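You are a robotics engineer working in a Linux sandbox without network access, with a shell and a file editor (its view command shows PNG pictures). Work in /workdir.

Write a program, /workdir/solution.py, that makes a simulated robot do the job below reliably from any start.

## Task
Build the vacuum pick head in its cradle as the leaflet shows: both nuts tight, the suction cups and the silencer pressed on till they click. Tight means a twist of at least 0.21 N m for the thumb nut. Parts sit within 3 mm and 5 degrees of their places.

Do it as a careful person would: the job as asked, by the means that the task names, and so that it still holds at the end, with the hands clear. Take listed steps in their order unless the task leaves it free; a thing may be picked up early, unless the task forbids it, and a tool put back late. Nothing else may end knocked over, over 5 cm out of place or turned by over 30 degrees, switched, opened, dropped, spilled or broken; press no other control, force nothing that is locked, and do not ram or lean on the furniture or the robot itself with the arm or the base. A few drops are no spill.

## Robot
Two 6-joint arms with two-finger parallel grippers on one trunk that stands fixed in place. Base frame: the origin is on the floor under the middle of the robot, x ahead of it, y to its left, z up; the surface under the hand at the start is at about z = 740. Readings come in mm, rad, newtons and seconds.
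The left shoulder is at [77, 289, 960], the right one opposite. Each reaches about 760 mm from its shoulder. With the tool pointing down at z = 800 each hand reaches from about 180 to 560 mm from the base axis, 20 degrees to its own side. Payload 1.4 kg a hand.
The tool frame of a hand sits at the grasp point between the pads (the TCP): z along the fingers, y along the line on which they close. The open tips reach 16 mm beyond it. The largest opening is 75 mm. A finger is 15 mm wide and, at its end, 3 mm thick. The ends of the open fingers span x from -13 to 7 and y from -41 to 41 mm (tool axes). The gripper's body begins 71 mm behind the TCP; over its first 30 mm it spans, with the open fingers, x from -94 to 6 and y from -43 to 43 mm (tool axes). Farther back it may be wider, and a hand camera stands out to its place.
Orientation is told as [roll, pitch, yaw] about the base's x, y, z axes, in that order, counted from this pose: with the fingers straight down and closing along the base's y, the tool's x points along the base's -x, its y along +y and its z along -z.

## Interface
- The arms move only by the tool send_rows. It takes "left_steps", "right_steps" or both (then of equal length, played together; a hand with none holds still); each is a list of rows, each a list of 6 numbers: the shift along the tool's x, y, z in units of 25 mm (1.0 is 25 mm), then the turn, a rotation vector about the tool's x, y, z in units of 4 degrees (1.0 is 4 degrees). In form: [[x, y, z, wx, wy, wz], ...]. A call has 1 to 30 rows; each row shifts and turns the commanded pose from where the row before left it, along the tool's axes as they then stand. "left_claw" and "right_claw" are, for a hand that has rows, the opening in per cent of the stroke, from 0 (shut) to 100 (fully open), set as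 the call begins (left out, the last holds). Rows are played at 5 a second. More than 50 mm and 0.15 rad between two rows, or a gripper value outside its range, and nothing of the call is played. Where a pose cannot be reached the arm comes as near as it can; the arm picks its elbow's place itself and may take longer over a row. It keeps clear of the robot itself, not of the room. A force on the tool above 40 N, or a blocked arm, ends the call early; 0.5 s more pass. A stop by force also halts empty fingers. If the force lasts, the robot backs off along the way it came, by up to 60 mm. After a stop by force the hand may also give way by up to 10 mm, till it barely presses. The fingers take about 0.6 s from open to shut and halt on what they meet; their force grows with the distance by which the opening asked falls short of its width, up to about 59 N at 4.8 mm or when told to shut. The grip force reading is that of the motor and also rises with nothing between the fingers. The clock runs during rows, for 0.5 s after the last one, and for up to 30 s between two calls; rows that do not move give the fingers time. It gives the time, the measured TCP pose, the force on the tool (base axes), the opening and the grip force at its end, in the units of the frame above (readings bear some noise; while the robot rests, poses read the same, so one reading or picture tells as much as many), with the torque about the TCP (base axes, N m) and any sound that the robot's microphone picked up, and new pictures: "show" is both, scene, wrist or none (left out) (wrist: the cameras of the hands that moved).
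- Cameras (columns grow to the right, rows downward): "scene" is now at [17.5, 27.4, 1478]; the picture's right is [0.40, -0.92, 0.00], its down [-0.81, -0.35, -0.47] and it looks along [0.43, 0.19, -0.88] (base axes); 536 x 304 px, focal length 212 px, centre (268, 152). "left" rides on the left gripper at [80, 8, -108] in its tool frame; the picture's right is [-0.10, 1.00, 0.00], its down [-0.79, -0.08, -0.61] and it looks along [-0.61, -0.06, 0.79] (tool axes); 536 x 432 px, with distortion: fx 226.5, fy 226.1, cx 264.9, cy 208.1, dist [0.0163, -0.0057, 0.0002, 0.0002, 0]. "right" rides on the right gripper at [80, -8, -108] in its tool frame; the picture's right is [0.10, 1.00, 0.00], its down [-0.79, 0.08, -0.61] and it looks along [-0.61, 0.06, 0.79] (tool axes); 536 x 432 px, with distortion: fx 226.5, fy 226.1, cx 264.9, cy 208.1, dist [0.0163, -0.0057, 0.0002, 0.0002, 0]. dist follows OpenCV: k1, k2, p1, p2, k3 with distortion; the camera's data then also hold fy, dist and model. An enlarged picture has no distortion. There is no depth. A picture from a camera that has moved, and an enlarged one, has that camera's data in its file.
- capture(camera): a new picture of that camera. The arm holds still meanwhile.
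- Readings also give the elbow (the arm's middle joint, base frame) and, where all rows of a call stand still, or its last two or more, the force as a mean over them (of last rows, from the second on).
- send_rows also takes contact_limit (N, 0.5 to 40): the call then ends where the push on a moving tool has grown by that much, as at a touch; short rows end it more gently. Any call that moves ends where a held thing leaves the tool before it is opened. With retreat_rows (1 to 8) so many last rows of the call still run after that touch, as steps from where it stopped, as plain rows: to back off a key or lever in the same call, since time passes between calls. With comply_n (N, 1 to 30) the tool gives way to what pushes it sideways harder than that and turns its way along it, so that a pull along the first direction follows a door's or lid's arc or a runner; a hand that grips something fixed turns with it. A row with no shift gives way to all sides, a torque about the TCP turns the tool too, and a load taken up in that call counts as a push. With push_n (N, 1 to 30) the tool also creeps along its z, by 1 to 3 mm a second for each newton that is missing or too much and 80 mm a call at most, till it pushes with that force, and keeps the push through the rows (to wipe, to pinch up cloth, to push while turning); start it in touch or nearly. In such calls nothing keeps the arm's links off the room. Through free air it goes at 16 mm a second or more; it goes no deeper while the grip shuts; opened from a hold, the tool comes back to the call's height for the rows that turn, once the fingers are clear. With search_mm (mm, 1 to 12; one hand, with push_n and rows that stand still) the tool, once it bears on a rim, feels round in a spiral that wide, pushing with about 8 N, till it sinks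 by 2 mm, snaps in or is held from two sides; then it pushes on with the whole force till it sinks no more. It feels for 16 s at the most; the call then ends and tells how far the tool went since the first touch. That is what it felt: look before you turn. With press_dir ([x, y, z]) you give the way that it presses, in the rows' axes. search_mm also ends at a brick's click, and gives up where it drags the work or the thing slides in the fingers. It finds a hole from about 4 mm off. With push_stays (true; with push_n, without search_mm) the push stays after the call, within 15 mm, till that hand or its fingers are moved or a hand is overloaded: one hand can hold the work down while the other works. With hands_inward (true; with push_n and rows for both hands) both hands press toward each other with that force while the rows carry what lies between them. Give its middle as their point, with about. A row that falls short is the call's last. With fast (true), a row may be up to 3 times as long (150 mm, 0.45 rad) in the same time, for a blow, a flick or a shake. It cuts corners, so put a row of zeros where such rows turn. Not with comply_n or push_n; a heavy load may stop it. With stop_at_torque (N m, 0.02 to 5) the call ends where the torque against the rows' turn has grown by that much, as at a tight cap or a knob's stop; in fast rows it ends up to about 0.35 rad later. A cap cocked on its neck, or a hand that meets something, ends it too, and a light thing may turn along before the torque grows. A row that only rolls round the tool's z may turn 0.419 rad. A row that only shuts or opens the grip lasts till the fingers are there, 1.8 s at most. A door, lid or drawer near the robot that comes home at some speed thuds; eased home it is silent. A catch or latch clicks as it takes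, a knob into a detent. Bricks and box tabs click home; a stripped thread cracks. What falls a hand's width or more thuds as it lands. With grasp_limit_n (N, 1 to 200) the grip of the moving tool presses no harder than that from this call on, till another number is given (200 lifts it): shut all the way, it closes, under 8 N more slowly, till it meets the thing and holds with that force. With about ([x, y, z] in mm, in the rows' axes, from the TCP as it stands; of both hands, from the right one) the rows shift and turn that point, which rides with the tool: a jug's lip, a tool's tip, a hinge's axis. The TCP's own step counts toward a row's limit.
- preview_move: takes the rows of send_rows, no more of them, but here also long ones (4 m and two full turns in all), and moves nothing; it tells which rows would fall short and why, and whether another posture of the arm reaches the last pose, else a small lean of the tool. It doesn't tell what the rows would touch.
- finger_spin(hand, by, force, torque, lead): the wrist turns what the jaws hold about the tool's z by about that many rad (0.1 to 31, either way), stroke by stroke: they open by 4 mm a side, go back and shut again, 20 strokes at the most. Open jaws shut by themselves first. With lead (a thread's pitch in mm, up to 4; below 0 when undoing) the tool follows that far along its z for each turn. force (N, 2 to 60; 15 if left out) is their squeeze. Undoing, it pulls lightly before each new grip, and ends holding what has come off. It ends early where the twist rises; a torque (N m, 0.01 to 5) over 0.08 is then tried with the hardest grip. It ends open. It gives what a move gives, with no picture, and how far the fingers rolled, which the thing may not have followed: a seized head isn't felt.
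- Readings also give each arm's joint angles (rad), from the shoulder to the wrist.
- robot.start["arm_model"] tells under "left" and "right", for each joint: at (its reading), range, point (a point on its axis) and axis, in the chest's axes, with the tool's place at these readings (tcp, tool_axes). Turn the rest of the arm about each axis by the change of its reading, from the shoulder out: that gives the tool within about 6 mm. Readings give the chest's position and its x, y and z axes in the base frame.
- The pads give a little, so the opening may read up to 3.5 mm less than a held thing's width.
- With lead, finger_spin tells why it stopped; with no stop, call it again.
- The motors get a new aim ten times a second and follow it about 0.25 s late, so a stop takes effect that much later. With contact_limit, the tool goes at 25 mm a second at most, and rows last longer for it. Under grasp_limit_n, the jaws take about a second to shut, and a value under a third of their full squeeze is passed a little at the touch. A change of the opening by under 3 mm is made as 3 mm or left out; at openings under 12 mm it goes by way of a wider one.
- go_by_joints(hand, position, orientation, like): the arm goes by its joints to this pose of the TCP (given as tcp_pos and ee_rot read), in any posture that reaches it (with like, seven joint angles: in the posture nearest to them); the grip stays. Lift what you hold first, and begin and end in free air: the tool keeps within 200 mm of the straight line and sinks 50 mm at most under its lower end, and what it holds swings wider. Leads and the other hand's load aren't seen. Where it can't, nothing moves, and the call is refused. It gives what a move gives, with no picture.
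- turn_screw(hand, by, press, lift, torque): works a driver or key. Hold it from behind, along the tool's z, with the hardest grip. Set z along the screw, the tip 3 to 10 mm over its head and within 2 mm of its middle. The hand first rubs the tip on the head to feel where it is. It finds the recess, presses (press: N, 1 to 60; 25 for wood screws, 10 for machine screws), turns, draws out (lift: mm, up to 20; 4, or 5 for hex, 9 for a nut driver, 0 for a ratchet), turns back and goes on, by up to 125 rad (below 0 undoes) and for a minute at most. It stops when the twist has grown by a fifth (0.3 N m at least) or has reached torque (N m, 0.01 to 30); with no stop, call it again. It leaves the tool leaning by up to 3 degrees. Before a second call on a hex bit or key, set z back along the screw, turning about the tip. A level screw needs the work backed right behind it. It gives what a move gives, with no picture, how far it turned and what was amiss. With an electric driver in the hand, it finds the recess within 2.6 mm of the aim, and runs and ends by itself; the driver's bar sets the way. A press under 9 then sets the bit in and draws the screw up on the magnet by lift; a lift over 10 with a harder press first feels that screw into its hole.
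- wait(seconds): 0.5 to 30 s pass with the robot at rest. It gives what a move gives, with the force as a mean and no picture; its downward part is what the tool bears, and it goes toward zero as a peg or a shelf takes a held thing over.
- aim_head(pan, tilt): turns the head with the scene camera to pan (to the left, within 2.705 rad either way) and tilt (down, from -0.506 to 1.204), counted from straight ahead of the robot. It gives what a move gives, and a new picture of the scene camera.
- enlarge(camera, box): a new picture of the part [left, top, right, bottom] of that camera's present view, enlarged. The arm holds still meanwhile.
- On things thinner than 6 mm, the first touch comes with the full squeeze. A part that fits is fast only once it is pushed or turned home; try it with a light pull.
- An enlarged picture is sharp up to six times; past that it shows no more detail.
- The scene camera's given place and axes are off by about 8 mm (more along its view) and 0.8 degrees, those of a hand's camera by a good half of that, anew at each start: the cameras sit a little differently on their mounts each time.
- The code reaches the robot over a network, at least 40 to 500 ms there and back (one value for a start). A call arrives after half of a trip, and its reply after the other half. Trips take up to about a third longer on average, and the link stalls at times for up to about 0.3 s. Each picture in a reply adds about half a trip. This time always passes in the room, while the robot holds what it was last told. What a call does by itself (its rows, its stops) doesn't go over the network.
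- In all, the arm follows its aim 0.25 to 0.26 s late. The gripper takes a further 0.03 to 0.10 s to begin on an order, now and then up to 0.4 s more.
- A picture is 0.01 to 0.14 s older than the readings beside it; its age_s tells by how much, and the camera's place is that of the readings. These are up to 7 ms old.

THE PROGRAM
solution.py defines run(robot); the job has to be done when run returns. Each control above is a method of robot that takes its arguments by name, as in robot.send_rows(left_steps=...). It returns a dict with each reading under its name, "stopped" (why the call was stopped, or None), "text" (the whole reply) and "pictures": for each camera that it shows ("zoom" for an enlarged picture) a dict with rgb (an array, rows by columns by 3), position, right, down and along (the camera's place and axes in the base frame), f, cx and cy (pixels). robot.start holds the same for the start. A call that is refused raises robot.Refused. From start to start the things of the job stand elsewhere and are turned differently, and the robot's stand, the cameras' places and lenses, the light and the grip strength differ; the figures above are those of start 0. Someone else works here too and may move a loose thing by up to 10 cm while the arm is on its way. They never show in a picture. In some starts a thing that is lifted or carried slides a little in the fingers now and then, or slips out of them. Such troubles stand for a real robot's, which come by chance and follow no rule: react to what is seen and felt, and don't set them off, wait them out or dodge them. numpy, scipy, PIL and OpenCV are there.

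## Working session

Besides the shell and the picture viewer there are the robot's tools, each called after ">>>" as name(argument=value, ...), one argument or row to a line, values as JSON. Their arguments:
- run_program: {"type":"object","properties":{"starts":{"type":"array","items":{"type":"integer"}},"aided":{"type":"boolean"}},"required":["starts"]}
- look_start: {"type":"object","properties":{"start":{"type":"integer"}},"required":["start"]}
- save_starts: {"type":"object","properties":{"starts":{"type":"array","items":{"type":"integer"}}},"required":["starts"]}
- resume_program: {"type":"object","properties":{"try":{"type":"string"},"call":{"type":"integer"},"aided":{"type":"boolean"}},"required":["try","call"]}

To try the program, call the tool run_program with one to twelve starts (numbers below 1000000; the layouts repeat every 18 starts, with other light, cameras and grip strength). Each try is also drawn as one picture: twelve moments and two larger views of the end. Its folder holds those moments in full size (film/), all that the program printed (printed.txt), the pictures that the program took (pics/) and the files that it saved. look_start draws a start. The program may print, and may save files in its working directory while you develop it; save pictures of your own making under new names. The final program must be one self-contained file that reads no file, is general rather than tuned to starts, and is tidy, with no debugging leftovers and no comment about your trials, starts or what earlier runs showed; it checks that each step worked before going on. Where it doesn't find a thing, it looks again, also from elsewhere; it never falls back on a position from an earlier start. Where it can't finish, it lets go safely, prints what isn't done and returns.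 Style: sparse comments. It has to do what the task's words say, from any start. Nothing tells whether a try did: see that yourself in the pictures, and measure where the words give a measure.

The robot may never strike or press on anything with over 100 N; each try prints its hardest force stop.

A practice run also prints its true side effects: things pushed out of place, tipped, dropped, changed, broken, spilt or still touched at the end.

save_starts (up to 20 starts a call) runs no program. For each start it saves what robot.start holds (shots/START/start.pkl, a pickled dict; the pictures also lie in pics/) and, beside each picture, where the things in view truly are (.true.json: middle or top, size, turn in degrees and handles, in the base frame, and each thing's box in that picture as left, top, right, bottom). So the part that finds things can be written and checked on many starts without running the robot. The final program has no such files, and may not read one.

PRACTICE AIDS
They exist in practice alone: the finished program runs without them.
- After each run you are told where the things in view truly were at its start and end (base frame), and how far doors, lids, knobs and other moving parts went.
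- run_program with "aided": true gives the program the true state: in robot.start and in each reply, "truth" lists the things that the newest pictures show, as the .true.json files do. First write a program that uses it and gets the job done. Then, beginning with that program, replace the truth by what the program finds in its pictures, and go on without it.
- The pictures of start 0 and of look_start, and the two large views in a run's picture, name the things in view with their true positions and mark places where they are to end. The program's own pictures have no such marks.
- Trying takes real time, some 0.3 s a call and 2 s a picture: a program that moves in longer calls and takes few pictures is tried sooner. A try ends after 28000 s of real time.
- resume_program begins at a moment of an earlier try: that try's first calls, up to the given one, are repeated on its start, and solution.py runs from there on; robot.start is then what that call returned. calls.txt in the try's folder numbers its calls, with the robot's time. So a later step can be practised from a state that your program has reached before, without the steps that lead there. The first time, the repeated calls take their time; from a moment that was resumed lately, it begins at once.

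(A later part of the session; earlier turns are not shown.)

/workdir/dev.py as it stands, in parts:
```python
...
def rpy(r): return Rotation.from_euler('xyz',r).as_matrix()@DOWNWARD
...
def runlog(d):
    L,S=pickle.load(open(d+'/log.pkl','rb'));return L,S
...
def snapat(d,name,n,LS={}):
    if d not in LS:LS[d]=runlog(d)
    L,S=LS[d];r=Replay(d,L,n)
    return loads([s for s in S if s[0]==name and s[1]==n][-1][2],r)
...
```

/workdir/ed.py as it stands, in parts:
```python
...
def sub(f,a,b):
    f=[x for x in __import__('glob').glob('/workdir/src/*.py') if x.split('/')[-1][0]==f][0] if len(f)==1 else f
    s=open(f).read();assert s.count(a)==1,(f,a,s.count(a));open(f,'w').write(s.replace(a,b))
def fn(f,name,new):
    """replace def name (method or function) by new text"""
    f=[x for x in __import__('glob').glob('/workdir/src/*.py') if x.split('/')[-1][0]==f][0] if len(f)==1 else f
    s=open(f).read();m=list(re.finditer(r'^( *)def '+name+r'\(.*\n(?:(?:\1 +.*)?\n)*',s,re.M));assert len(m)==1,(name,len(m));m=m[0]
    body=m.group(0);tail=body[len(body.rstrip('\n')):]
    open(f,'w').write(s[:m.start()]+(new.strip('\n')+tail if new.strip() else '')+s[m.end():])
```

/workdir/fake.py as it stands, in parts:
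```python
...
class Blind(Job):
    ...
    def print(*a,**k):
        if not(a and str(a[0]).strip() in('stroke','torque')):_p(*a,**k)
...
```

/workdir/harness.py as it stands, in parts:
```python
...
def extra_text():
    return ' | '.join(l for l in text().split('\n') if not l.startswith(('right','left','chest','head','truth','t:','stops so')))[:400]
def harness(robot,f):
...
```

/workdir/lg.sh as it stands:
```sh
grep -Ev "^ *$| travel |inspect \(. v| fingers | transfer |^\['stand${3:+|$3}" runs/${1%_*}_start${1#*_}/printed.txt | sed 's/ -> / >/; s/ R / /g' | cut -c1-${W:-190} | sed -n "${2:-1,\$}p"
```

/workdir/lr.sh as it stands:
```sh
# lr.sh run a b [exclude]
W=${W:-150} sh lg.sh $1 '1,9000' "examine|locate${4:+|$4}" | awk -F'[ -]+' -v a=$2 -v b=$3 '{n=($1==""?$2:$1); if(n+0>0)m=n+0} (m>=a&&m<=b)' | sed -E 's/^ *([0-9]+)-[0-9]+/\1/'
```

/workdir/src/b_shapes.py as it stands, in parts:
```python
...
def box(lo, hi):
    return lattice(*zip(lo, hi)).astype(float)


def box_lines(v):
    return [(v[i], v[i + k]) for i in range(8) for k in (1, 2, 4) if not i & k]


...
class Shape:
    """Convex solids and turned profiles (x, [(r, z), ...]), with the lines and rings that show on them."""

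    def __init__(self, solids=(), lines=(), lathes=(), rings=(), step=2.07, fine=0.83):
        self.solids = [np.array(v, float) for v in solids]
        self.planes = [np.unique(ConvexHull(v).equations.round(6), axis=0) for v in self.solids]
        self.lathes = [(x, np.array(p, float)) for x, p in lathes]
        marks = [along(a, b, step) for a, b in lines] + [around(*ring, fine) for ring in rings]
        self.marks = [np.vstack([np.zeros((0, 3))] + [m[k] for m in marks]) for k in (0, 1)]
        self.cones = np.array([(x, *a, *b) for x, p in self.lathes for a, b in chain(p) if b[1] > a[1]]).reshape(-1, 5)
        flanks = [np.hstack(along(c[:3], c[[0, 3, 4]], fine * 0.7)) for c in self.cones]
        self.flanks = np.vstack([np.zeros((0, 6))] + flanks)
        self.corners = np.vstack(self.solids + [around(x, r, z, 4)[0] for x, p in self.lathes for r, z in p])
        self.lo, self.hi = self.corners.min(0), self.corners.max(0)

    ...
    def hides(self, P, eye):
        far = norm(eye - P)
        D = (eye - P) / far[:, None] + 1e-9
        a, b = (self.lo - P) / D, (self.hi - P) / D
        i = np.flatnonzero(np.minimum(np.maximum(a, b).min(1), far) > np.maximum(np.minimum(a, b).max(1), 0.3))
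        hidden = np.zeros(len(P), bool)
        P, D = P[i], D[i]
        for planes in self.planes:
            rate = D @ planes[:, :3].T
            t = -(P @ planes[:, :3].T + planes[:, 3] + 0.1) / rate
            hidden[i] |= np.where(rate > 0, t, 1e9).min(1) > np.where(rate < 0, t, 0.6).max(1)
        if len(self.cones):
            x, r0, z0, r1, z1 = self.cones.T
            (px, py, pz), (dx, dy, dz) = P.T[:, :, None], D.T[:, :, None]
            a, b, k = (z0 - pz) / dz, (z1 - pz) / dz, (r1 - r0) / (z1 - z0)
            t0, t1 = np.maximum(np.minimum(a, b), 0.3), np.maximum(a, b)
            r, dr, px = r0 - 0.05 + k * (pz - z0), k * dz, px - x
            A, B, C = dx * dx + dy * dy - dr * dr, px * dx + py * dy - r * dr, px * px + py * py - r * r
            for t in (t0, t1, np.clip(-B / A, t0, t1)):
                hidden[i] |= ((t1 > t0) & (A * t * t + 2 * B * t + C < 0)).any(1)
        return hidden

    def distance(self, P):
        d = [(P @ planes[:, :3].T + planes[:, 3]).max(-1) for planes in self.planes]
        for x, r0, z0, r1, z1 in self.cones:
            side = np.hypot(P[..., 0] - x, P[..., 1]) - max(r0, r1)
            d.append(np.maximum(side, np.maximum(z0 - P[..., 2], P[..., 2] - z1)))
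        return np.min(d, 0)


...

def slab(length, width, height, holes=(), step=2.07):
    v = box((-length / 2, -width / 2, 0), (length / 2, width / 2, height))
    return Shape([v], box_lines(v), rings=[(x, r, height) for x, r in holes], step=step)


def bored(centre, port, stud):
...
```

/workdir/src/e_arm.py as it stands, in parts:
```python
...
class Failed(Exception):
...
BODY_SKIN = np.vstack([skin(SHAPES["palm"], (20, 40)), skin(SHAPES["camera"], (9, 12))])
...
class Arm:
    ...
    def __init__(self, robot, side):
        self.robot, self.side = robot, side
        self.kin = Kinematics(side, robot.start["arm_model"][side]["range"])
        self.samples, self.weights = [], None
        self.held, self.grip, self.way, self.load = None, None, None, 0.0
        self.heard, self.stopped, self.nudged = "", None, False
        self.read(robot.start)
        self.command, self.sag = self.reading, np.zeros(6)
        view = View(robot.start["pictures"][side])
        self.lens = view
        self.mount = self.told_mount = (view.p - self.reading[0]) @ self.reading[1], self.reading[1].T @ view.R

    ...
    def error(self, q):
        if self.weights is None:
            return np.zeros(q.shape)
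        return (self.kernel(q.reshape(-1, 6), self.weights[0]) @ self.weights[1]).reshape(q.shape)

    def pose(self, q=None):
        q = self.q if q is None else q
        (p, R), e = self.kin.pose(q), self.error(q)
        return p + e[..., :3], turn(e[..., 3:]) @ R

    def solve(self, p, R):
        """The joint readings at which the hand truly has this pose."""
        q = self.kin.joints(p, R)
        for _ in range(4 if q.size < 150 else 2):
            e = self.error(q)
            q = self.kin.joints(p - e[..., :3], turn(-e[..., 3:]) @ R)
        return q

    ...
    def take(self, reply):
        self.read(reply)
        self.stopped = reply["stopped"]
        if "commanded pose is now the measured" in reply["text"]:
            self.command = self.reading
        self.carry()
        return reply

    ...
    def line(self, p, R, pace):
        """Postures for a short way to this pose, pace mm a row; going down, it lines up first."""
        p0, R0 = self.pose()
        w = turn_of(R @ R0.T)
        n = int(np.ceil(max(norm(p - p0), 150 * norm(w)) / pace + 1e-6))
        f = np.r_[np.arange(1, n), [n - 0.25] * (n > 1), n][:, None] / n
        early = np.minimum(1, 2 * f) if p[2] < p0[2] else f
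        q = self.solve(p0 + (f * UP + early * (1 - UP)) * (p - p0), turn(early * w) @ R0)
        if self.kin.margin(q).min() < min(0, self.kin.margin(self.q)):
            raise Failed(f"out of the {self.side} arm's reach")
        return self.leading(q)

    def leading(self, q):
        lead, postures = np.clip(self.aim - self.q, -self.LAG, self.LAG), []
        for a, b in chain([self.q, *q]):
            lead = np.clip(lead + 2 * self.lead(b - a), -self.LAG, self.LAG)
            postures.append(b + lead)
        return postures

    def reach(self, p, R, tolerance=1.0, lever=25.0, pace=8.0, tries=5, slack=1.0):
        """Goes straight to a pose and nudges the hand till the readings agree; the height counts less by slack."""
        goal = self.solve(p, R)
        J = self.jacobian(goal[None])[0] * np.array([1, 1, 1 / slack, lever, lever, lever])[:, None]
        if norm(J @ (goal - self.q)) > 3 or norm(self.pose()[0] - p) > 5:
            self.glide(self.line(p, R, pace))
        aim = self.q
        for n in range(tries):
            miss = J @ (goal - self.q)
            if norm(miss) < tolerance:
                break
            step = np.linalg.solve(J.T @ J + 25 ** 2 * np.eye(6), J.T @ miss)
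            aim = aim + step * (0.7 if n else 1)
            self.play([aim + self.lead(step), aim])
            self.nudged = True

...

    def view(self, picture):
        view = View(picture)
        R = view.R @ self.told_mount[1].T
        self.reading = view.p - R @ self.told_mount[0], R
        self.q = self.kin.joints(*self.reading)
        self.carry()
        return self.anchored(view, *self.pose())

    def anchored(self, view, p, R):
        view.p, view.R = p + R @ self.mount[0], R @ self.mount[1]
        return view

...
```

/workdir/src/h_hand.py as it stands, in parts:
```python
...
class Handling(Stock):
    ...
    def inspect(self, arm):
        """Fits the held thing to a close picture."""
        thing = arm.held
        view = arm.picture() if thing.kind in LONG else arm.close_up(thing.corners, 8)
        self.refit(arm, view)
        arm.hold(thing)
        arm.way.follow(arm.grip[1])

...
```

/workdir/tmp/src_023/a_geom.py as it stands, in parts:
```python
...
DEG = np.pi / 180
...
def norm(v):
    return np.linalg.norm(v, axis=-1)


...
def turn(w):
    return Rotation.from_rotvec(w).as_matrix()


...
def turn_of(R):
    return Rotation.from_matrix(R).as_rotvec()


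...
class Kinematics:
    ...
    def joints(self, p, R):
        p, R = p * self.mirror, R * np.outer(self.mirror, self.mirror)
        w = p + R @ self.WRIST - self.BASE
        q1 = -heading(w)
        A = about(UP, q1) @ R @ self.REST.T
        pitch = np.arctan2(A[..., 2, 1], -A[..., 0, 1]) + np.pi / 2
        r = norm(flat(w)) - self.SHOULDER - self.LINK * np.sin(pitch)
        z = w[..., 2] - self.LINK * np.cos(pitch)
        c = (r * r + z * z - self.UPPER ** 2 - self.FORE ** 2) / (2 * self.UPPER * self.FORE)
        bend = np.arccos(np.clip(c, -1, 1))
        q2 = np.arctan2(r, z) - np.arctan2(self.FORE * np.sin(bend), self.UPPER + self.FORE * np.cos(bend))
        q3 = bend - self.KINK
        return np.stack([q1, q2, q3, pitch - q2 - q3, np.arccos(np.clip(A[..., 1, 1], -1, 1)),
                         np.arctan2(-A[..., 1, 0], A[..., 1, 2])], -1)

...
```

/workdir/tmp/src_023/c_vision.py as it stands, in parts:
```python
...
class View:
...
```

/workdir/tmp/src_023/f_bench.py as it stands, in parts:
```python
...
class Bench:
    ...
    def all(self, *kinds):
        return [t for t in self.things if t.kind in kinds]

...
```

View /workdir/tmp/a.png

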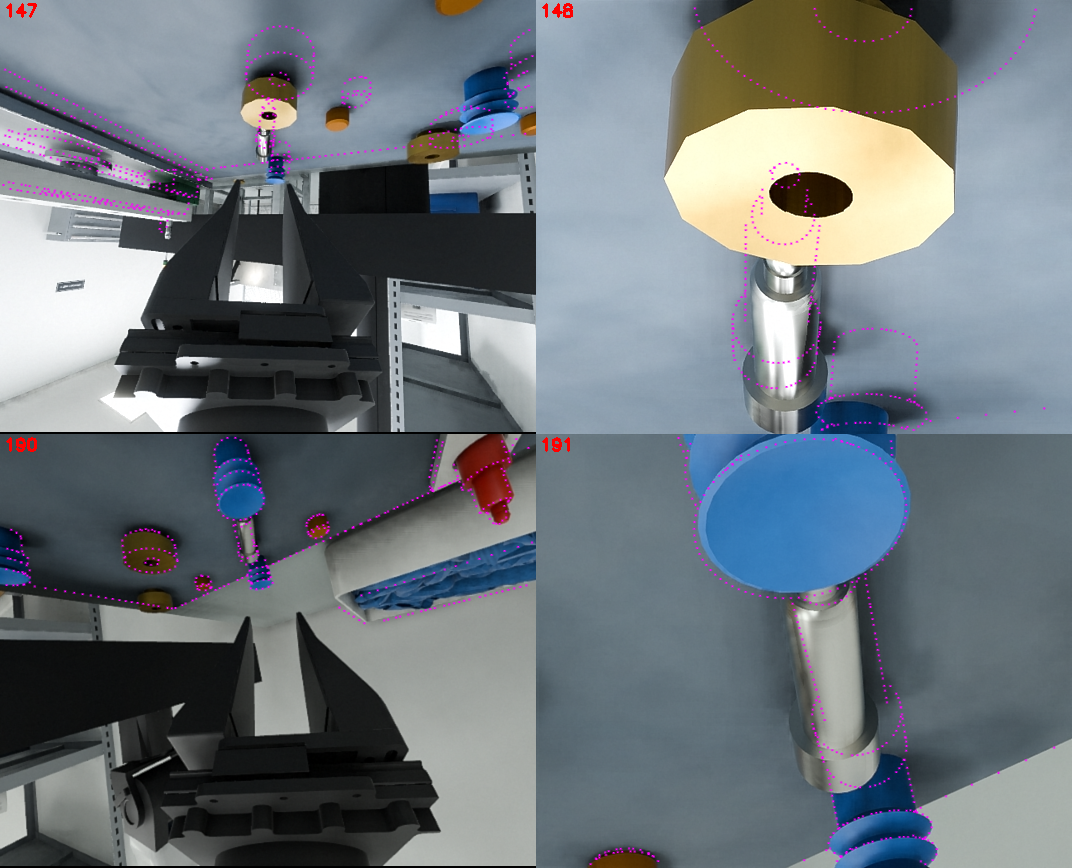

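```bash
cd /workdir && export OMP_NUM_THREADS=1; sh lr.sh 024_61 228 272 | head -30; cat > t57.py <<'E'
from dev import *
d='runs/024_start61';L,S=runlog(d)
for n in range(262,272):
    nm,k,r=L[n]
    if nm=='send_rows':
        X=np.array(k['left_steps']);print(n,len(X),(norm(X[:,:3])*25).round(0)[:12],(norm(X[:,3:])*4*DEG).round(3)[:12], r if isinstance(r,str) else np.round(r['left_joint angles'],2))
b=snapat(d,'put_down',263)[0];print(b.left.kin.low,b.left.kin.high)
d='runs/024_start64';L,S=runlog(d);print([np.round(L[n][2]['right_joint angles'],2) for n in range(545,553) if L[n][0]=='send_rows'][-1])
E
python t57.py; sh lr.sh 024_64 525 553 | head -20
```

```text
228 next_move (cartridge[534.5,-148.8,747.9]/89.5 cartridge[334.8,230.1,786.5]) >(inf   )  23s
228 next_move (cartridge[534.5,-148.8,747.9]/89.5 cartridge[334.8,230.1,786.5]) >(6.24 g112 cartridge[278.2,39.6,754.8]/90.0)  23s
231 look (R cartridge[534.1,-149.0,748.7]/90.8) >True 0.91 
232 reach  > [-1.6,-0.8,-2.2] 
238 reach  > [-1.0,-1.1,3.6] 
245 inspect  > 0.93 grip [36.3,-2.0,-1.3] [-52.7,2.9] 
228 pick (R cartridge[526.2,-153.1,767.9]/91.5 g112) >  
248 inspect  > 0.97 grip [36.5,-1.7,-1.5] [-52.7,3.1] 
249 reach  > [-0.8,0.8,-1.8] 
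253 look (R cartridge[278.3,41.2,755.6]/89.8) >True 0.93 
246 put_down (R cartridge[278.2,39.6,754.8]/90.0) >  
254 next_move (cartridge[278.3,41.2,755.6]/89.8 cartridge[334.8,230.1,786.5]) >(11.40 L g62 cartridge[326.0,-36.0,746.0])  4s
257 look (L cartridge[277.8,41.5,755.5]/89.9) >True 0.95 
258 reach  > [1.2,-0.3,-0.5] 
259 reach  > [-0.0,0.0,0.8] 
262 inspect  > 0.95 grip [26.4,0.0,29.4] [-51.0,-0.3] 
254 pick (L cartridge[277.2,41.2,787.3]/90.8 g62) >  
265 inspect  > 0.94 grip [26.2,-0.1,29.9] [-50.9,-0.0] 
266 reach  > [8.9,54.2,72.2] 
263 put_down (L cartridge[326.0,-36.0,746.0]) >!a move was refused: row 4 steps farther than a row can; nothing moved  5s
228 fetch  >!a move was refused: row 4 steps farther than a row can; nothing moved  59s
a move was refused: row 4 steps farther than a row can; nothing moved
272 put_down (L cartridge[350.0,492.0,746.0]) >!no clear way for the left arm  
272 put_back (L) >!no clear way for the left arm  
270 recover (cartridge[334.8,230.1,786.5]) >!no clear way for the left arm  
no clear way for the left arm
272 recover (cartridge[334.8,230.1,786.5]) >!out of the left arm's reach  
out of the left arm's reach
228 attempt (cartridge (0 0 40.50) 21.50) >! t=555.3 60s
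Traceback (most recent call last):
263 24 [8. 9. 4. 4. 3. 3. 3. 3. 3. 4. 5. 6.] [0.006 0.024 0.09  0.094 0.094 0.094 0.094 0.094 0.094 0.094 0.094 0.094] [0.96 0.44 0.   2.04 0.34 2.01 1.1 ]
266 14 [18. 17. 17.  7.  7.  7.  7.  4.  1.  1.  1.  1.] [0.123 0.131 0.139 0.095 0.097 0.097 0.096 0.048 0.    0.    0.    0.   ] [0.88 0.48 0.   2.02 0.47 1.83 1.09]
267 5 [ 1.  4.  8. 13.  8.] [0.105 0.11  0.115 0.12  0.022] [0.71 0.62 0.   1.78 0.84 1.48 0.99]
268 4 [27. 28. 29.  3.] [0.117 0.115 0.113 0.014] [0.79 0.43 0.   1.76 0.82 1.66 1.08]
269 30 [22. 20. 18. 17. 16.  3.  3.  3.  3.  3.  2.  2.] [0.142 0.146 0.151 0.155 0.16  0.04  0.04  0.04  0.04  0.04  0.041 0.042] row 4 steps farther than a row can; nothing moved
270 12 [ 3.  8. 12. 12. 11. 10.  9.  9.  8.  8.  5.  2.] [0.021 0.05  0.08  0.084 0.084 0.084 0.084 0.084 0.084 0.08  0.05  0.021] [0.44 0.9  0.   1.42 1.29 1.24 0.87]
271 15 [17. 16. 14. 12. 11. 10.  4.  4.  4.  4.  4.  4.] [0.124 0.125 0.127 0.129 0.13  0.132 0.    0.    0.    0.    0.    0.   ] [0.34 1.15 0.   1.33 1.52 1.15 0.72]
[-2.583 -1.536  0.035 -1.536  0.035 -2.059] [3.019 2.059 3.054 1.536 3.107 2.059]
[0.86 1.18 0.   0.47 1.34 1.3  1.87]
528 look (R cup[435.5,-155.9,745.8]) >True 0.93 
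529 reach  > [-0.0,0.2,1.4] 
530 reach  > [0.2,0.3,-1.1] 
536 inspect  > 0.96 grip [-5.5,0.2,24.4] [19.9,0.0] 
525 pick (R cup[433.5,-156.8,775.6] g-20) >  
525 fetch  >R  
540 sight  >0.89 off [6.1,1.1,13.4] tilt [0.6,3.6] grip [-6.3,0.4,28.6] [15.4,0.5] 
537 bring  >  
541 reach  > [2.0,0.8,7.1] 
545 sight  >0.66 off [-0.2,-0.2,18.5] tilt [0.7,-0.3] grip [-6.4,0.5,28.7] [15.5,0.3] 
546 work  >-2.54 off [4.6,-0.3,-2.5] F [10.0,7.9,-1.2]  
541 enter  >  
547 work  >-1.25 off [1.2,0.8,-1.2] F [7.2,6.8,6.6]  
548 work  >-5.80 off [5.3,-0.4,-5.8] F [3.9,3.7,18.2]  
549 work  >-7.86 off [4.3,-0.4,-7.9] F [-5.3,-6.1,19.4]  
550 work  >-15.91 off [7.3,-0.2,-15.9] F [-4.1,-4.1,25.2]  
553 reach  >!out of the right arm's reach [-2.0,-1.4,-6.4] 
553 enter  >!out of the right arm's reach  
541 press  >!out of the right arm's reach  
out of the right arm's reach
```

```bash
cd /workdir && export OMP_NUM_THREADS=1; cat > t57.py <<'E'
from dev import *
d='runs/024_start61';L,S=runlog(d)
b,a,k=snapat(d,'inspect',265);arm=b.left
print('q',arm.q,'aim',arm.aim,'sag',arm.sag)
b.inspect(arm);print('q',arm.q,arm.error(arm.q));p,R=arm.pose()
print(arm.kin.joints(p,R),arm.solve(p,R))
q=arm.kin.joints(p,R)
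for _ in range(8):
    e=arm.error(q);q=arm.kin.joints(p-e[:3],turn(-e[3:])@R);print(q,e)
print(p+R@arm.kin.WRIST-arm.kin.BASE)
for s in arm.samples[-6:]:print(s[0],s[1]*[1,1,1,57,57,57])
E
python t57.py
```

```text
q [0.963 0.438 2.04  0.34  2.011 1.099] aim [ 1.187  0.439  2.17  -0.106  2.411  0.945] sag [ 0.04   0.016  0.04  -0.04   0.04  -0.04 ]
q [0.963 0.438 2.041 0.34  2.011 1.099] [12.735  5.611 -3.038  0.052  0.01  -0.048]
[0.931 0.473 1.997 0.358 2.007 1.007] [0.963 0.438 2.041 0.34  2.011 1.099]
[0.964 0.439 2.041 0.34  2.014 1.099] [12.723  5.319 -2.634  0.049  0.012 -0.049]
[0.963 0.438 2.041 0.34  2.011 1.099] [12.734  5.596 -3.023  0.052  0.01  -0.048]
[0.963 0.438 2.041 0.34  2.011 1.099] [12.735  5.61  -3.039  0.052  0.01  -0.048]
[0.963 0.438 2.041 0.34  2.011 1.099] [12.736  5.611 -3.038  0.052  0.01  -0.048]
[0.963 0.438 2.041 0.34  2.011 1.099] [12.735  5.611 -3.038  0.052  0.01  -0.048]
[0.963 0.438 2.041 0.34  2.011 1.099] [12.735  5.611 -3.038  0.052  0.01  -0.048]
[0.963 0.438 2.041 0.34  2.011 1.099] [12.735  5.611 -3.038  0.052  0.01  -0.048]
[0.963 0.438 2.041 0.34  2.011 1.099] [12.735  5.611 -3.038  0.052  0.01  -0.048]
[ 216.327 -290.799   10.225]
[ 0.913  0.907  1.214  0.959  1.621 -1.646] [14.89  -1.035 -2.525  2.477  0.009 -2.644]
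[ 0.777  0.861  1.167  1.069  1.571 -0.055] [15.879  3.183 -0.996  1.138  0.957 -2.857]
[ 0.288  0.174  2.257  0.693  1.561 -0.038] [14.267  0.285  1.022  0.34   1.354 -2.881]
[ 0.283  0.122  2.184  0.825  1.56  -0.036] [14.01  -0.536  0.881  0.28   1.25  -3.184]
[0.423 0.627 1.869 0.926 1.119 1.508] [13.142  1.021 -0.149 -0.763 -0.868 -2.353]
[0.963 0.438 2.04  0.34  2.011 1.099] [12.755  5.588 -3.078  2.964  0.558 -2.748]
```

```bash
cd /workdir && export OMP_NUM_THREADS=1; cat > t57.py <<'E'
from dev import *
import collections,re
C=collections.Counter()
for d in sorted(glob.glob('runs/02[34]_start*')):
  L,S=runlog(d)
  for n in range(1,len(L)):
    if isinstance(L[n][2],dict) and L[n][0]=='send_rows':
        t=' | '.join(l for l in L[n][2]['text'].split('\n') if not l.startswith(('right_','left_','chest','head','truth','t:','stops so')))
        key=re.sub(r'[-\d.]+','#',t)[:300]
        if not C[key]:print(d[-11:],n,t[:500])
        C[key]+=1
print([v for v in C.values()])
d='runs/024_start61'
b,a,k=snapat(d,'inspect',265);arm=b.left
p,R=arm.kin.pose(arm.aim);print(p,R);print(arm.kin.pose(arm.q));P=BODY_SKIN@R.T+p;print(P.min(0),P.max(0),b.all('stand')[0].shape.distance(P).min());print(b.right.pose()[0],b.right.q)
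E
python t57.py
```

```text
023_start36 1 left joints allow a turn about the tool's z of: [2.094, -2.094] | right joints allow a turn about the tool's z of: [2.094, -2.094]
023_start45 14 left joints allow a turn about the tool's z of: [2.094, -2.094]
023_start45 59 left joints allow a turn about the tool's z of: [1.222, -2.967] | heard: thud | stopped in row 9 (left hand): the held thing left the tool; the commanded pose is now the measured one
023_start45 371 left joints allow a turn about the tool's z of: [1.92, -2.269] | stopped in row 7 (left hand): the torque grew by the amount asked; the commanded pose is now the measured one
023_start45 417 left joints allow a turn about the tool's z of: [2.094, -2.269] | heard: snap
023_start45 456 left joints allow a turn about the tool's z of: [3.84, -0.349] | stopped in row 3 (left hand): the arm was blocked; the commanded pose is now the measured one
024_start54 153 right joints allow a turn about the tool's z of: [1.396, -2.793]
024_start61 263 left hand out of reach, approached as far as the arm can: row 18 (row 18: the arm would meet the robot's body; short by 6.0 mm and 0.07 rad) | left joints allow a turn about the tool's z of: [0.0, -0.873]
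024_start61 271 left hand out of reach, approached as far as the arm can: row 4 (row 4: joint 4 at its end (1 is at the shoulder); short by 11.0 mm and 0.14 rad) | left joints allow a turn about the tool's z of: [0.175, -1.222]
024_start64 488 right joints allow a turn about the tool's z of: [1.92, -2.269] | stopped in row 8 (right hand): the torque grew by the amount asked; the commanded pose is now the measured one
024_start64 551 right joints allow a turn about the tool's z of: [0.175, -0.175] | stopped in row 2 (right hand): the arm was blocked; the commanded pose is now the measured one
[16, 2954, 1, 6, 9, 1, 377, 2, 2, 1, 1]
[307.733 -46.274 833.255] [[-0.542  0.022  0.84 ]
 [-0.1    0.991 -0.09 ]
 [-0.834 -0.133 -0.535]]
(array([310.556,   2.034, 807.924]), array([[-0.839, -0.18 ,  0.514],
       [-0.206,  0.979,  0.008],
       [-0.504, -0.099, -0.858]]))
[129.253 -97.972 796.217] [ 318.942   41.685 1035.876] -21.108713854060852
[ 510.682 -281.502 1190.244] [ 0.049 -0.094  1.493  0.506  1.564 -0.012]
```

```bash
cd /workdir && grep -n "^def " src/d_find.py; sed -n '/^def on_plane/,/^def fit_of/p;/^def find_fixtures/,/^def /p;/^def loose/,/^def /p;/^def identify/,$p' src/d_find.py | head -150; cat ed.py
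```

```text
11:def on_plane(thing, shift, twist):
15:def stitch(wide, tiles, lo, hi, scale=1.3):
32:def coloured(view, kind):
45:def mask_at(mask, uv):
50:def colour_share(view, mask, thing, blockers):
58:def straight_edges(view):
64:def share_in_view(view, thing, blockers):
69:def plausible(view, thing, others):
90:def find_long(view, segments, kind, others, floor=0.0):
122:def fit_of(view, thing, blockers):
127:def ground(P, others, margin=1.5, kinds=("mat",)):
138:def settle(view, thing, others):
154:def posed(kind, middle, axis):
158:def fallen_axes(kind, count=32):
164:def loose(thing, shift=5.0, rise=None):
170:def quality(view, thing, blockers, mask):
182:def try_poses(view, kind, spots, axes, step, keep):
204:def distinct(view, found):
216:def polish(view, found, others, mask, count):
232:def unexplained(view, others, area):
265:def find_small(view, kind, others, area, wanted):
295:def rack_holes(others):
299:def possible(thing, others):
308:def bore_agrees(view, thing):
315:def conviction(view, thing, others):
330:def identify(view, guess, others):
367:def find_fixtures(view, wide):
def on_plane(thing, shift, twist):
    return Freedom([thing], thing.p, [shift, shift, FIXED, FIXED, FIXED, twist])


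def stitch(wide, tiles, lo, hi, scale=1.3):
    """One view straight down, put together from a picture and enlarged parts of it."""
    size = (np.subtract(hi, lo) * scale).astype(int)
    picture = dict(rgb=np.zeros((*size, 3)), position=wide.p, right=-EY, down=-EX, along=-UP, f=scale * (wide.p[2] - MAT),
                   cx=(hi[1] - wide.p[1]) * scale, cy=(hi[0] - wide.p[0]) * scale)
    view = View(picture)
    P = view.at_height(view.pixels(), MAT)
    base = cv2.remap(wide.rgb, wide.project(P).astype(np.float32), None, cv2.INTER_LINEAR, borderMode=cv2.BORDER_REPLICATE)
    view.rgb = base.copy()
    for tile in tiles:
        inside = tile.shows(P, 1)
        if inside.any():
            part = cv2.remap(tile.rgb, tile.project(P).astype(np.float32), None, cv2.INTER_LINEAR)[inside]
            view.rgb[inside] = np.clip(part * (base[inside].mean(0) / part.mean(0)), 0, 255)
    return view


def coloured(view, kind):
    """Mask of the pixels that have this part's colour."""
    rgb = cv2.GaussianBlur(view.rgb, (0, 0), 1.0).astype(np.float32) + 1
    some = rgb[::5, ::5].reshape(-1, 3)
    grey = some[(some.min(1) > 0.72 * some.max(1)) & (some[:, 1] > 90)]
    if len(grey) > 50:
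        grey = grey[grey[:, 1] >= np.median(grey[:, 1])]
        rgb /= np.median(grey / grey[:, 1:2], 0).clip(0.88, 1.14)
    h, s, v = cv2.split(cv2.cvtColor(rgb, cv2.COLOR_RGB2HSV))
    low, high, saturation = HUES[kind]
    return ((h - low) % 360 < high - low) & (s > saturation) & (v > 35)


def mask_at(mask, uv):
    u, v = np.moveaxis(uv.round().astype(int), -1, 0)
    return mask[v.clip(0, mask.shape[0] - 1), u.clip(0, mask.shape[1] - 1)]


def colour_share(view, mask, thing, blockers):
    z = np.linspace(0.15, 0.9, 6) * thing.height
    r = 0.7 * np.interp(z, *thing.shape.lathes[0][1].T[::-1])
    P = thing.world(np.vstack([around(0, *ring, 9)[0] for ring in zip(r, z)]))
    P = P[unhidden(view, P, [b for b in blockers if b is not thing])]
    return mask_at(mask, view.project(P)).sum() / max(len(P), 20)


def straight_edges(view):
    grey = cv2.cvtColor(view.rgb, cv2.COLOR_RGB2GRAY)
    found = [cv2.createLineSegmentDetector(*way, quant=1.2).detect(grey)[0] for way in ((1, 0.8), (0, 0.5))]
    return np.vstack([np.zeros((0, 2, 2))] + [f.reshape(-1, 2, 2) for f in found if f is not None])


def share_in_view(view, thing, blockers):
    P = thing.world(thing.shape.marks[0][::5])
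    return len(unhidden(view, P, [b for b in blockers if b is not thing])) / len(P)


def plausible(view, thing, others):
    """Whether a long thing has the right colour and a place of its own."""
    kind = thing.kind
    if kind == "leaflet":
        return thing.R[0, 1] > 0.7 and view.sample(view.project(thing.world(lattice([-150, 0, 150], [0], [-25])))).std(0).max() < 25
    reach = 0.8 * thing.shape.hi[0]
    if kind == "basket":
        c = view.sample(view.project(thing.world(lattice([-reach, 0, reach], [-70, 0, 70], [45]))))
        return (c[:, 2] > 1.4 * c[:, 0]).mean() > 0.6
    if kind == "mat":
        return sum((np.abs(thing.local(t.p)) < thing.shape.hi)[:2].all() for t in others if t.kind in LONG + ("rack",)) > 1
    if kind == "cradle":
        c = view.sample(view.project(thing.world(lattice([-130, -110, 110, 130], [-12, 12], [33]))))
        return (c[:, 1] > 1.15 * c[:, 0]).mean() > 0.45
    P = thing.world(lattice(np.array([-0.9, -0.53, -0.18, 0.18, 0.53, 0.9]) * reach, [-10, 10], [thing.shape.solids[0][:, 2].max()]))
    if len(unhidden(view, P - 12 * unit(view.p - P), [t for t in others if t.kind != "mat"])) < 7:
        return False
    dark = np.median(view.sample(view.project(P))) < 0.72 * np.median(view.rgb[::16, ::16])
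    return dark == (kind == "plate")


def find_long(view, segments, kind, others, floor=0.0):
    """Lays a long edge of the shape on each straight edge of the picture and keeps the best fit."""
    shape = SHAPES[kind]
    z = {"plate": MAT + 9, "mat": TABLE, "leaflet": TABLE, "basket": TABLE}.get(kind, MAT) + floor
    edge = np.array([0, shape.solids[0][:, 1].min(), 0 if kind == "leaflet" else shape.solids[0][:, 2].max()])
    ends = view.at_height(segments, z + edge[2])
    lengths = norm(ends[:, 1] - ends[:, 0])
    blockers = [t for t in others if t.kind != "mat"]
    found = []
    for a, b in ends[(lengths > max(70, 0.35 * shape.hi[0])) & (lengths < 2.12 * shape.hi[0])]:
        slack = 1.07 * shape.hi[0] - norm(b - a) / 2
        for d in (unit(b - a), unit(a - b)):
            R = about(UP, heading(d))
            thing = Thing(kind, (a + b) / 2 - R @ edge, R)
            P, T, _ = outline(view, [thing], [], 6)
            if len(P) > 20:
                shifts = np.arange(-slack, slack + 1, 2.0)[:, None] * d
                score = rate(view, P, T, np.c_[shifts, 0 * shifts], thing.p, 1.5 * view.scale(thing.p))
                thing.p += shifts[score.argmax()]
                found.append((score.max(), thing))
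    best, tried = [], []
    for _, t in sorted(found, key=lambda f: -f[0]):
        if len(best) == 6 or any(norm(t.p - p) < 2.5 for p in tried):
            continue
        if plausible(view, t, others) and share_in_view(view, t, blockers) > (0.6 if kind in LONG else 0.45):
            tried.append(t.p)
            refine([view], [t], blockers, [Freedom([t], t.p, [8, 8, 6, 0.01, 0.01, 0.05])], 4, 4)
            best.append((fit_of(view, t, blockers) * share_in_view(view, t, blockers) ** 0.5, t))
    score, thing = max(best, key=lambda f: f[0], default=(0, None))
    return thing if score > (0.4 if kind in LONG + ("rack",) else 0.2) else None


def fit_of(view, thing, blockers):
def loose(thing, shift=5.0, rise=None):
    standing = abs(thing.axis[2]) > 0.995
    tilt = FIXED if standing else 0.15
    return Freedom([thing], thing.middle, [shift, shift, rise or (FIXED if standing else 1.5), tilt, tilt, tilt])


def quality(view, thing, blockers, mask):
def identify(view, guess, others):
    """The best (conviction, thing) that a close picture shows near the guess, however it stands or lies."""
    kind, blockers = guess.kind, [t for t in others if t.kind != "mat"]
    result = [(0.0, guess)]

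    def judge(thing):
        for reach in (2.5, 1.5):
            settle(view, thing, others)
            refine([view], [thing], blockers, [loose(thing)], reach, 2)
        result.append((conviction(view, thing, others) * (1 if thing.upright else 0.9), thing))
        result.sort(key=lambda f: -f[0])

    tilts = (0, 90, 74, 60, 47) if guess.height > 40 else (0, 90) if kind == "filter" else (180, 0, 90)
    for tilt in tilts:
        axes = (fallen_axes(kind, 40) if tilt % 180 else EX[None]) * np.sin(tilt * DEG) + UP * np.cos(tilt * DEG)
        sample = posed(kind, guess.middle, axes[0])
        settle(view, sample, others)
        found = try_poses(view, kind, sample.middle + lattice(*[np.arange(-21, 22, 1.5)] * 2, [0]), axes, 1.5, 1 if tilt else 3)
        if not tilt and guess.height > 40:
            found += [(1.0, Thing(kind, hole)) for hole in rack_holes(others) if norm(hole - sample.p) < 50]
        for _, thing in sorted(found, key=lambda f: -f[0])[:4]:
            judge(thing)
        if result[0][0] > 0.42 and tilt < 180:
            return result[0]
    for _, thing in result[:3]:
        thing = thing.copy()
        tilt = 0.2 * (abs(thing.axis[2]) < 0.97)
        free = Freedom([thing], thing.middle, np.ones(6), view.R if tilt else np.eye(3))
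        snap(view, [thing], blockers, free, [5, 5, 0, tilt, tilt, tilt / 2], 1.2)
        judge(thing)
    best = result[0][1]
import re
def sub(f,a,b):
    f=[x for x in __import__('glob').glob('/workdir/src/*.py') if x.split('/')[-1][0]==f][0] if len(f)==1 else f
    s=open(f).read();assert s.count(a)==1,(f,a,s.count(a));open(f,'w').write(s.replace(a,b))
def fn(f,name,new):
    """replace def name (method or function) by new text"""
    f=[x for x in __import__('glob').glob('/workdir/src/*.py') if x.split('/')[-1][0]==f][0] if len(f)==1 else f
    s=open(f).read();m=list(re.finditer(r'^( *)def '+name+r'\(.*\n(?:(?:\1 +.*)?\n)*',s,re.M));assert len(m)==1,(name,len(m));m=m[0]
    body=m.group(0);tail=body[len(body.rstrip('\n')):]
    open(f,'w').write(s[:m.start()]+(new.strip('\n')+tail if new.strip() else '')+s[m.end():])
```

```bash
cd /workdir && sed -n '122,153p;364,383p' src/d_find.py; cat t55.py t56.py; cat tt.py; cat fk.sh; cat fake.py | head -70
```

```text
def fit_of(view, thing, blockers):
    P, T, _ = outline(view, [thing], blockers, 2)
    return view.edginess(*normals(view, P, T), 0.3 * view.scale(thing.p)).sum() / (len(P) + 8) if len(P) else 0.0


def ground(P, others, margin=1.5, kinds=("mat",)):
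    """The height of the surface under these points."""
    z = np.full(np.shape(P)[:-1], TABLE)
    for t in others:
        if t.kind in kinds:
            top = t.p[2] + t.shape.solids[0][:, 2].max()
            over = (np.abs(t.local(P)) < t.shape.solids[0].max(0) + margin)[..., :2].all(-1)
            z = np.where(over & ((P[..., 2] > top) | (t.kind == "mat")), np.maximum(z, top), z)
    return z


def settle(view, thing, others):
    """Slides a small thing along the line of sight till it rests on something."""
    sight = (view.p - thing.middle) / (view.p - thing.middle)[2]
    shelf = ground(thing.middle, others, 0, LONG if thing.upright and thing.height > 40 else SHELVES)
    if shelf > MAT + 1:
        thing.p = thing.p + sight * (shelf - thing.corners[:, 2].min())
    elif thing.axis[2] > 0.98:
        thing.p = thing.p + sight * (MAT - thing.p[2])
        thing.p = thing.p + sight * (ground(thing.p, others) - MAT)
    else:
        P = thing.corners
        rise = TABLE - P[:, 2].min()
        P = P + sight * rise
        thing.p = thing.p + sight * (rise + (ground(P, others, -3) - P[:, 2]).max())


    return result[0]


def find_fixtures(view, wide):
    """The long parts and what else stands on the bench; levels the view on them."""
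    segments, things = straight_edges(view), [Thing("stand", [0, 0, 0])]
    for kind in ("plate", "cradle", "manifold", "bar", "rack", "mat", "leaflet", "basket"):
        thing = find_long(view, segments, kind, things)
        if thing is None:
            continue
        things.append(thing)
        z = {"plate": MAT + 9, "mat": TABLE, "leaflet": TABLE, "basket": TABLE}.get(kind, MAT)
        if len(things) == 2:
            shift = (z - thing.p[2]) * wide.R[:, 2] / wide.R[2, 2]
            view.p, wide.p, thing.p = view.p + shift, wide.p + shift, thing.p + shift
        thing.p, thing.R = view.at_height(view.project(thing.p), z), about(UP, heading(thing.R[:, 0]))
        if kind in ("mat", "basket"):
            level = Freedom([view, wide], things[1].p, [FIXED, FIXED, 20, 0.02, 0.02, FIXED])
            refine([view], things[1:], things, [level] + [on_plane(t, 10, 0.05) for t in things[1:]], 5, 5)
    return things
from dev import *
import re
for s in (54,58,59,64,67,69,70):
  d=f'runs/024_start{s}';L,S=runlog(d);T=open(d+'/printed.txt').read()
  for kind,name,z in(('manifold','vacuum manifold',796),('plate','clamp plate',812)):
    a,b=map(int,re.search(r'^(\d+)-(\d+) attempt \('+kind,T,re.M).groups());out=[];E=[]
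    for m in re.finditer(r'(work.*\n)? *(\d+)-(\d+) sight.*off (\S+)',T):
        n=int(m[3])
        if not a<n<b:continue
        tr={t['name']:t for t in L[n][2]['truth']}
        if name not in tr or 'carrier bar' not in tr:continue
        g=snapat(d,'sight',int(m[2]))[1][1];o=(np.array(tr[name]['centre'])-tr['carrier bar']['centre'])@g.R;o[2]=tr[name]['centre'][2]-z;seen=np.array(eval(m[4]))
        E.append(seen-o)
        if m[1] and seen[2]>10:out.append(o.round(0).astype(int).tolist())
    print(s,kind,'bias',np.mean(E,0).round(1),np.std(E,0).round(1),str(out[:14]).replace(' ',''))
print(tr[name])
from dev import *
import re
for s in sys.argv[1:]:
  d='runs/'+s.replace('_','_start');L,S=runlog(d);T=open(d+'/printed.txt').read()
  kind,name,z=('plate','clamp plate',812)
  a,b=map(int,re.search(r'^(\d+)-(\d+) attempt \('+kind,T,re.M).groups());c=0
  for m in re.finditer(r'(work.*F (\S+).*\n)? *(\d+)-(\d+) sight.*off (\S+) tilt (\S+)',T):
        n=int(m[4])
        if not a<n<b or not m[1] or c>9:continue
        tr={t['name']:t for t in L[n][2]['truth'] if t['centre'][2]>790};c+=1
        B,args,_=snapat(d,'sight',int(m[3]));g=args[1];B.sight(*args);h=args[0].held;yaw=(np.degrees(heading(g.R.T@h.R[:,0]))+90)%180-90
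        P=tr[name];o=(np.array(P['centre'])-tr['carrier bar']['centre'])@g.R;st=tr.get('cup stem')
        print(s,n,'seen',m[5],m[6],round(yaw,1),'F',m[2],'true',o[:2].round(0),P['centre'][2]-z,np.array(P['foot_top_z'])-[808,816],P['tilt'],'yaw',(P['yaw']-tr['carrier bar']['yaw']+90)%180-90,'stem',st and (((np.array(st['centre'])-tr['carrier bar']['centre'])@g.R).round(0)[:2],st['tilt']))
from dev import *
d='runs/'+sys.argv[1].replace('_','_start');L,S=runlog(d)
for n in map(int,sys.argv[3:]):
    print(n,[(t['name'][-6:],t['centre'],t['tilt']) for t in L[n][2]['truth'] if any(k in t['name'] for k in sys.argv[2].split(',')) and t['centre'][2]>780])
export OMP_NUM_THREADS=1; (timeout 560 python fake.py $1 > tmp/f1.txt 2>&1 &  timeout 560 python fake.py $2 > tmp/f2.txt 2>&1; wait); cat tmp/f1.txt tmp/f2.txt | grep -v "stroke\|torque" | sed -E 's/ [LR]-?[0-3]?0\([0-3]\)//g; s/ >\[[-0-9,]*\]\([0-2]\)/ >/g'
from dev import *
import __main__
def layout(s):
    B=[Thing(*x) for x in pickle.load(open(f'tmp/fix{s}.pkl','rb'))];T=truth(s)
    off=flat([b for b in B if b.kind=='cradle'][0].p-np.array([t['centre'] for t in T if t['name']=='build cradle'][0]))
    lea=[b for b in B if b.kind=='leaflet'][0]
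    for k in('View','Thing','Shape'):setattr(__main__,k,globals()[k])
    M=pickle.load(open(f'tmp/map{s+18}.pkl','rb'))[2];o2=flat([b for b in B if b.kind=='cradle'][0].p-[b for b in M if b.kind=='cradle'][0].p)
    for t in T:
        k=NAMES[t['name']]
        if k in LONG:continue
        c=np.array(t['centre'])+off
        if t['tilt']<5:B.append(Thing(k,np.r_[c[:2],t['foot_top_z'][0]]));continue
        m=[x for x in M if x.kind==k and norm(x.middle+o2-c)<15 and x.axis[2]<.9]
        d=unit(flat(m[0].axis)) if m else lea.R[:,1] if t['tilt']<85 else about(UP,(t['yaw']+90)*DEG)@EX
        B.append(posed(k,c,d*np.sin(t['tilt']*DEG)+UP*np.cos(t['tilt']*DEG)))
    B+=[Thing(x.kind,x.p+o2,x.R) for x in M if x.kind in('nut','silencer')]
    B+=[Thing(x.kind,x.p+o2,x.R) for x in M if x.kind=='cup' and all(norm(b.p-x.p-o2)>15 for b in B if b.kind=='cup')]
    return B
Arm.LAG=np.full(6,1e-6)
class Fake:
    class Refused(Exception):pass
    def __init__(s,n):
        s.start=pickle.load(open(f'shots/{n}/start.pkl','rb'));s.r=dict(s.start);s.t=0;s.job=None;s.n=0
        s.pose={a:(np.array(s.r[a+'_tcp_pos']),rpy(s.r[a+'_ee_rot'])) for a in('left','right')}
    def send_rows(s,**k):
        for a in('left','right'):
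            if a+'_steps' not in k:continue
            p,R=s.pose[a];rows=np.array(k[a+'_steps']);assert 0<len(rows)<=30;f=3 if k.get('fast') else 1
            if not np.isfinite(rows).all() or norm(rows[:,:3]).max()*25>50*f or norm(rows[:,3:]).max()*4*DEG>.15*f:print('   REFUSED',norm(rows[:,:3]).max()*25,norm(rows[:,3:]).max()*4*DEG,[x.name for x in traceback.extract_stack()][-6:-1]);raise s.Refused('long')
            for r in rows:p,R=p+R@r[:3]*25,R@turn(r[3:]*4*DEG)
            s.pose[a]=p,R;arm=getattr(s.job,a);q=arm.kin.joints(p,R);p,R=arm.kin.pose(q-arm.strain(q,arm.load*UP)[0])
            s.r[a+'_tcp_pos']=p;s.r[a+'_ee_rot']=Rotation.from_matrix(R@DOWNWARD).as_euler('xyz')
            if a+'_claw' in k:s.r[a+'_finger_gap']=k[a+'_claw']*.75 or s.width
            s.n+=bool(k.get('fast'));s.r[a+'_moment']=[0,0,.4*(s.n%12==11 or s.n%12==0)]
        s.t+=.2*len(rows)+.9;s.r.update(t=s.t,heard='snap');return dict(s.r)
class Blind(Job):
    def tick(s,n=1):s.robot.r.t+=n*1.5
    def locate(s,a):a.samples=[1];s.tick()
    def look(s,a,t):s.tick();return True
    def inspect(s,a):s.tick()
    def sight(s,a,g,f=0):s.tick();return 1
    def check(s,a,t,g,r=0):s.tick();return 0
    def seated(s,a,t,g):t.p,t.R=g.p,g.R;return True
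    def lay_bar(s,a,g):s.hover(a,g,ZERO)
    def press(s,a,g,d):s.enter(a,g,d);s.feed(a,g)
    def pick(s,a,t,g):
        s.robot.r.width=g.width;OUT.append(f'{a.side[0].upper()}{g.pitch}({s.stance(a,t,g)[0]:.0f})'+'*'*(s.caution<.5));Job.pick(s,a,t,g)
    def put_down(s,a,pl):OUT.append(f'>{pl.p[:2].round().astype(int).tolist()}{"" if pl.upright else "ly"}({s.stance(a,pl,a.way,True)[0]:.0f})'.replace(' ',''));Job.put_down(s,a,pl)
    def sweep(s,a,n,g):r=Job.sweep(s,a,n,g);OUT.append(f'sw{len(r[0])}');return r
    def search(s,k,n=None):OUT.append('new');s.things.append(Thing(k,s.free_spots(s.arms)[0]))
OUT=[]
def play(n):
    f=Fake(n);ROBOT[0]=r=Logged(f);f.job=b=Blind(r);b.things=layout(n);b.built=b.all('cradle');cr=b.built[0];b.together([b.parked(a) for a in b.arms]);t0=time.process_time();OUT.clear()
    for kind,places,z,rim,_ in STEPS:
        OUT.append('| '+kind[:3])
        for x in places:
            g=Thing(kind,cr.world([x,0,z]),cr.R)
            try:a=b.mount(g,rim-z);b.finish(a,b.last,g)
            except Failed as e:
                OUT.append(f'!!{e} {short(b.last)}');t=b.last;t.p,t.R=g.p,g.R;b.built.append(t)
                for a in b.arms:a.held=None;a.load=0
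                b.together([b.parked(a) for a in b.arms])
    print(n,{k:b.missing(k) for k in SMALL if b.missing(k)} or '',' '.join(OUT),f'sim {f.t:.0f} cpu {time.process_time()-t0:.0f}',flush=True);return b
if __name__=='__main__':
    _p=print
    def print(*a,**k):
        if not(a and str(a[0]).strip() in('stroke','torque')):_p(*a,**k)
    for n in sys.argv[1:]:play(int(n))
```

```bash
cd /workdir && export OMP_NUM_THREADS=1; cp -r src tmp/src_024; cat > e1.py <<'E'
from ed import *
sub('a','bend = np.arccos(np.clip(c, -1, 1))','bend = np.arccos(np.clip(c, -1, 0.99))')
fn('a','margin','''
    def margin(self, q, bend=0.2):
        """How far a posture is from the joint limits and from an elbow stretched to this bend."""
        return np.minimum(np.minimum(q - self.low, self.high - q).min(-1), (q[..., 2] + self.KINK - bend) / 2)
''')
sub('b','def __init__(self, solids=(), lines=(), lathes=(), rings=(), step=2.07, fine=0.83):\n        self.solids = [np.array(v, float) for v in solids]',
 'def __init__(self, solids=(), lines=(), lathes=(), rings=(), bores=(), step=2.07, fine=0.83):\n        self.solids, self.bores = [np.array(v, float) for v in solids], np.reshape(bores, (-1, 2))')
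sub('b','''            hidden[i] |= np.where(rate > 0, t, 1e9).min(1) > np.where(rate < 0, t, 0.6).max(1)
''','''            t = np.array([np.where(rate < 0, t, 0.6).max(1), np.where(rate > 0, t, 1e9).min(1)])
            x, y, _ = np.moveaxis(P + t[..., None] * D, -1, 0)[..., None]
            hidden[i] |= (t[1] > t[0]) & ~(np.hypot(x - self.bores[:, 0], y) < self.bores[:, 1]).all(0).any(1)
''')
fn('b','slab','''
def slab(length, width, height, holes=(), step=2.07):
    v = box((-length / 2, -width / 2, 0), (length / 2, width / 2, height))
    return Shape([v], box_lines(v), (), [(x, r, z) for x, r in holes for z in (height, 0)], holes, step)
''')
sub('e','self.mount = self.told_mount = ','self.mount = ')
fn('e','view','''
    def view(self, picture):
        return self.anchored(View(picture), *self.pose())
''')
sub('e','''        self.stopped = reply["stopped"]
        if "commanded pose is now the measured" in reply["text"]:
            self.command = self.reading
''','''        self.stopped = reply["stopped"] or "would meet" in reply["text"] and "it would meet the robot"
        if self.stopped:
            self.command = self.reading
''')
sub('e','''        if self.kin.margin(q).min() < min(0, self.kin.margin(self.q)):
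            raise Failed(f"out of the {self.side} arm's reach")
        return self.leading(q)''','''        return self.leading(q.clip(self.kin.low, self.kin.high))''')
sub('e','''        goal = self.solve(p, R)
        J =''','''        goal = self.solve(p, R)
        if self.kin.margin(goal) < -0.01:
            raise Failed(f"out of the {self.side} arm's reach")
        J =''')
E
python e1.py; cat > t58.py <<'E'
from dev import *
# drift of picture-derived pose between consecutive pictures vs. reading, after moves of different size
for s in (54,58,61,67,70):
  d=f'runs/024_start{s}';L,S=runlog(d);b=snapat(d,S[0][0],S[0][1])[0];a=b.left;m=a.told_mount;out=[];last=None
  for n in range(S[0][1],len(L)):
    nm,k,r=L[n]
    if not isinstance(r,dict):continue
    if 'left_tcp_pos' in r:last=(np.array(r['left_tcp_pos']),rpy(r['left_ee_rot']),len(k.get('left_steps',[])));continue
    if k.get('camera')=='left' and last:
        p=list(r['pictures'].values())[0];v=View(dict(p,rgb=np.zeros((2,2,3))));R=v.R@m[1].T;P=v.p-R@m[0]
        out.append(np.r_[P-last[0],turn_of(R@last[1].T)*57.3,last[2]])
  out=np.array(out)
  for nm,i in(('long',out[:,6]>8),('short',out[:,6]<=8)):print(s,nm,i.sum(),out[i,:6].mean(0).round(2),out[i,:6].std(0).round(2))
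E
python t58.py
```

```text
54 long 58 [ 0.27  0.05 -0.12  0.03 -0.03 -0.01] [0.59 0.38 0.21 0.07 0.06 0.06]
54 short 61 [ 0.21 -0.16 -0.04 -0.   -0.05 -0.01] [0.43 0.3  0.23 0.06 0.05 0.04]
58 long 66 [-0.87 -0.5   0.03  0.04  0.02 -0.05] [0.55 0.49 0.32 0.05 0.06 0.08]
58 short 51 [-0.91 -0.42 -0.01  0.04  0.03 -0.03] [0.49 0.24 0.2  0.05 0.04 0.04]
61 long 29 [ 0.19  0.28 -0.03 -0.02  0.07 -0.01] [0.47 0.59 0.53 0.06 0.1  0.04]
61 short 30 [ 0.14  0.2   0.13 -0.04  0.06  0.  ] [0.33 0.37 0.19 0.05 0.04 0.03]
67 long 127 [-0.01 -0.73 -0.05 -0.01  0.01 -0.03] [0.47 0.78 0.29 0.05 0.06 0.05]
67 short 181 [ 0.1  -1.04  0.04 -0.01 -0.   -0.02] [0.41 0.78 0.24 0.05 0.05 0.05]
70 long 67 [-0.91 -0.13 -0.03  0.02  0.08 -0.02] [0.64 1.12 0.35 0.09 0.07 0.07]
70 short 44 [-0.74 -0.58  0.04 -0.    0.05 -0.01] [0.81 0.78 0.19 0.05 0.08 0.04]
```

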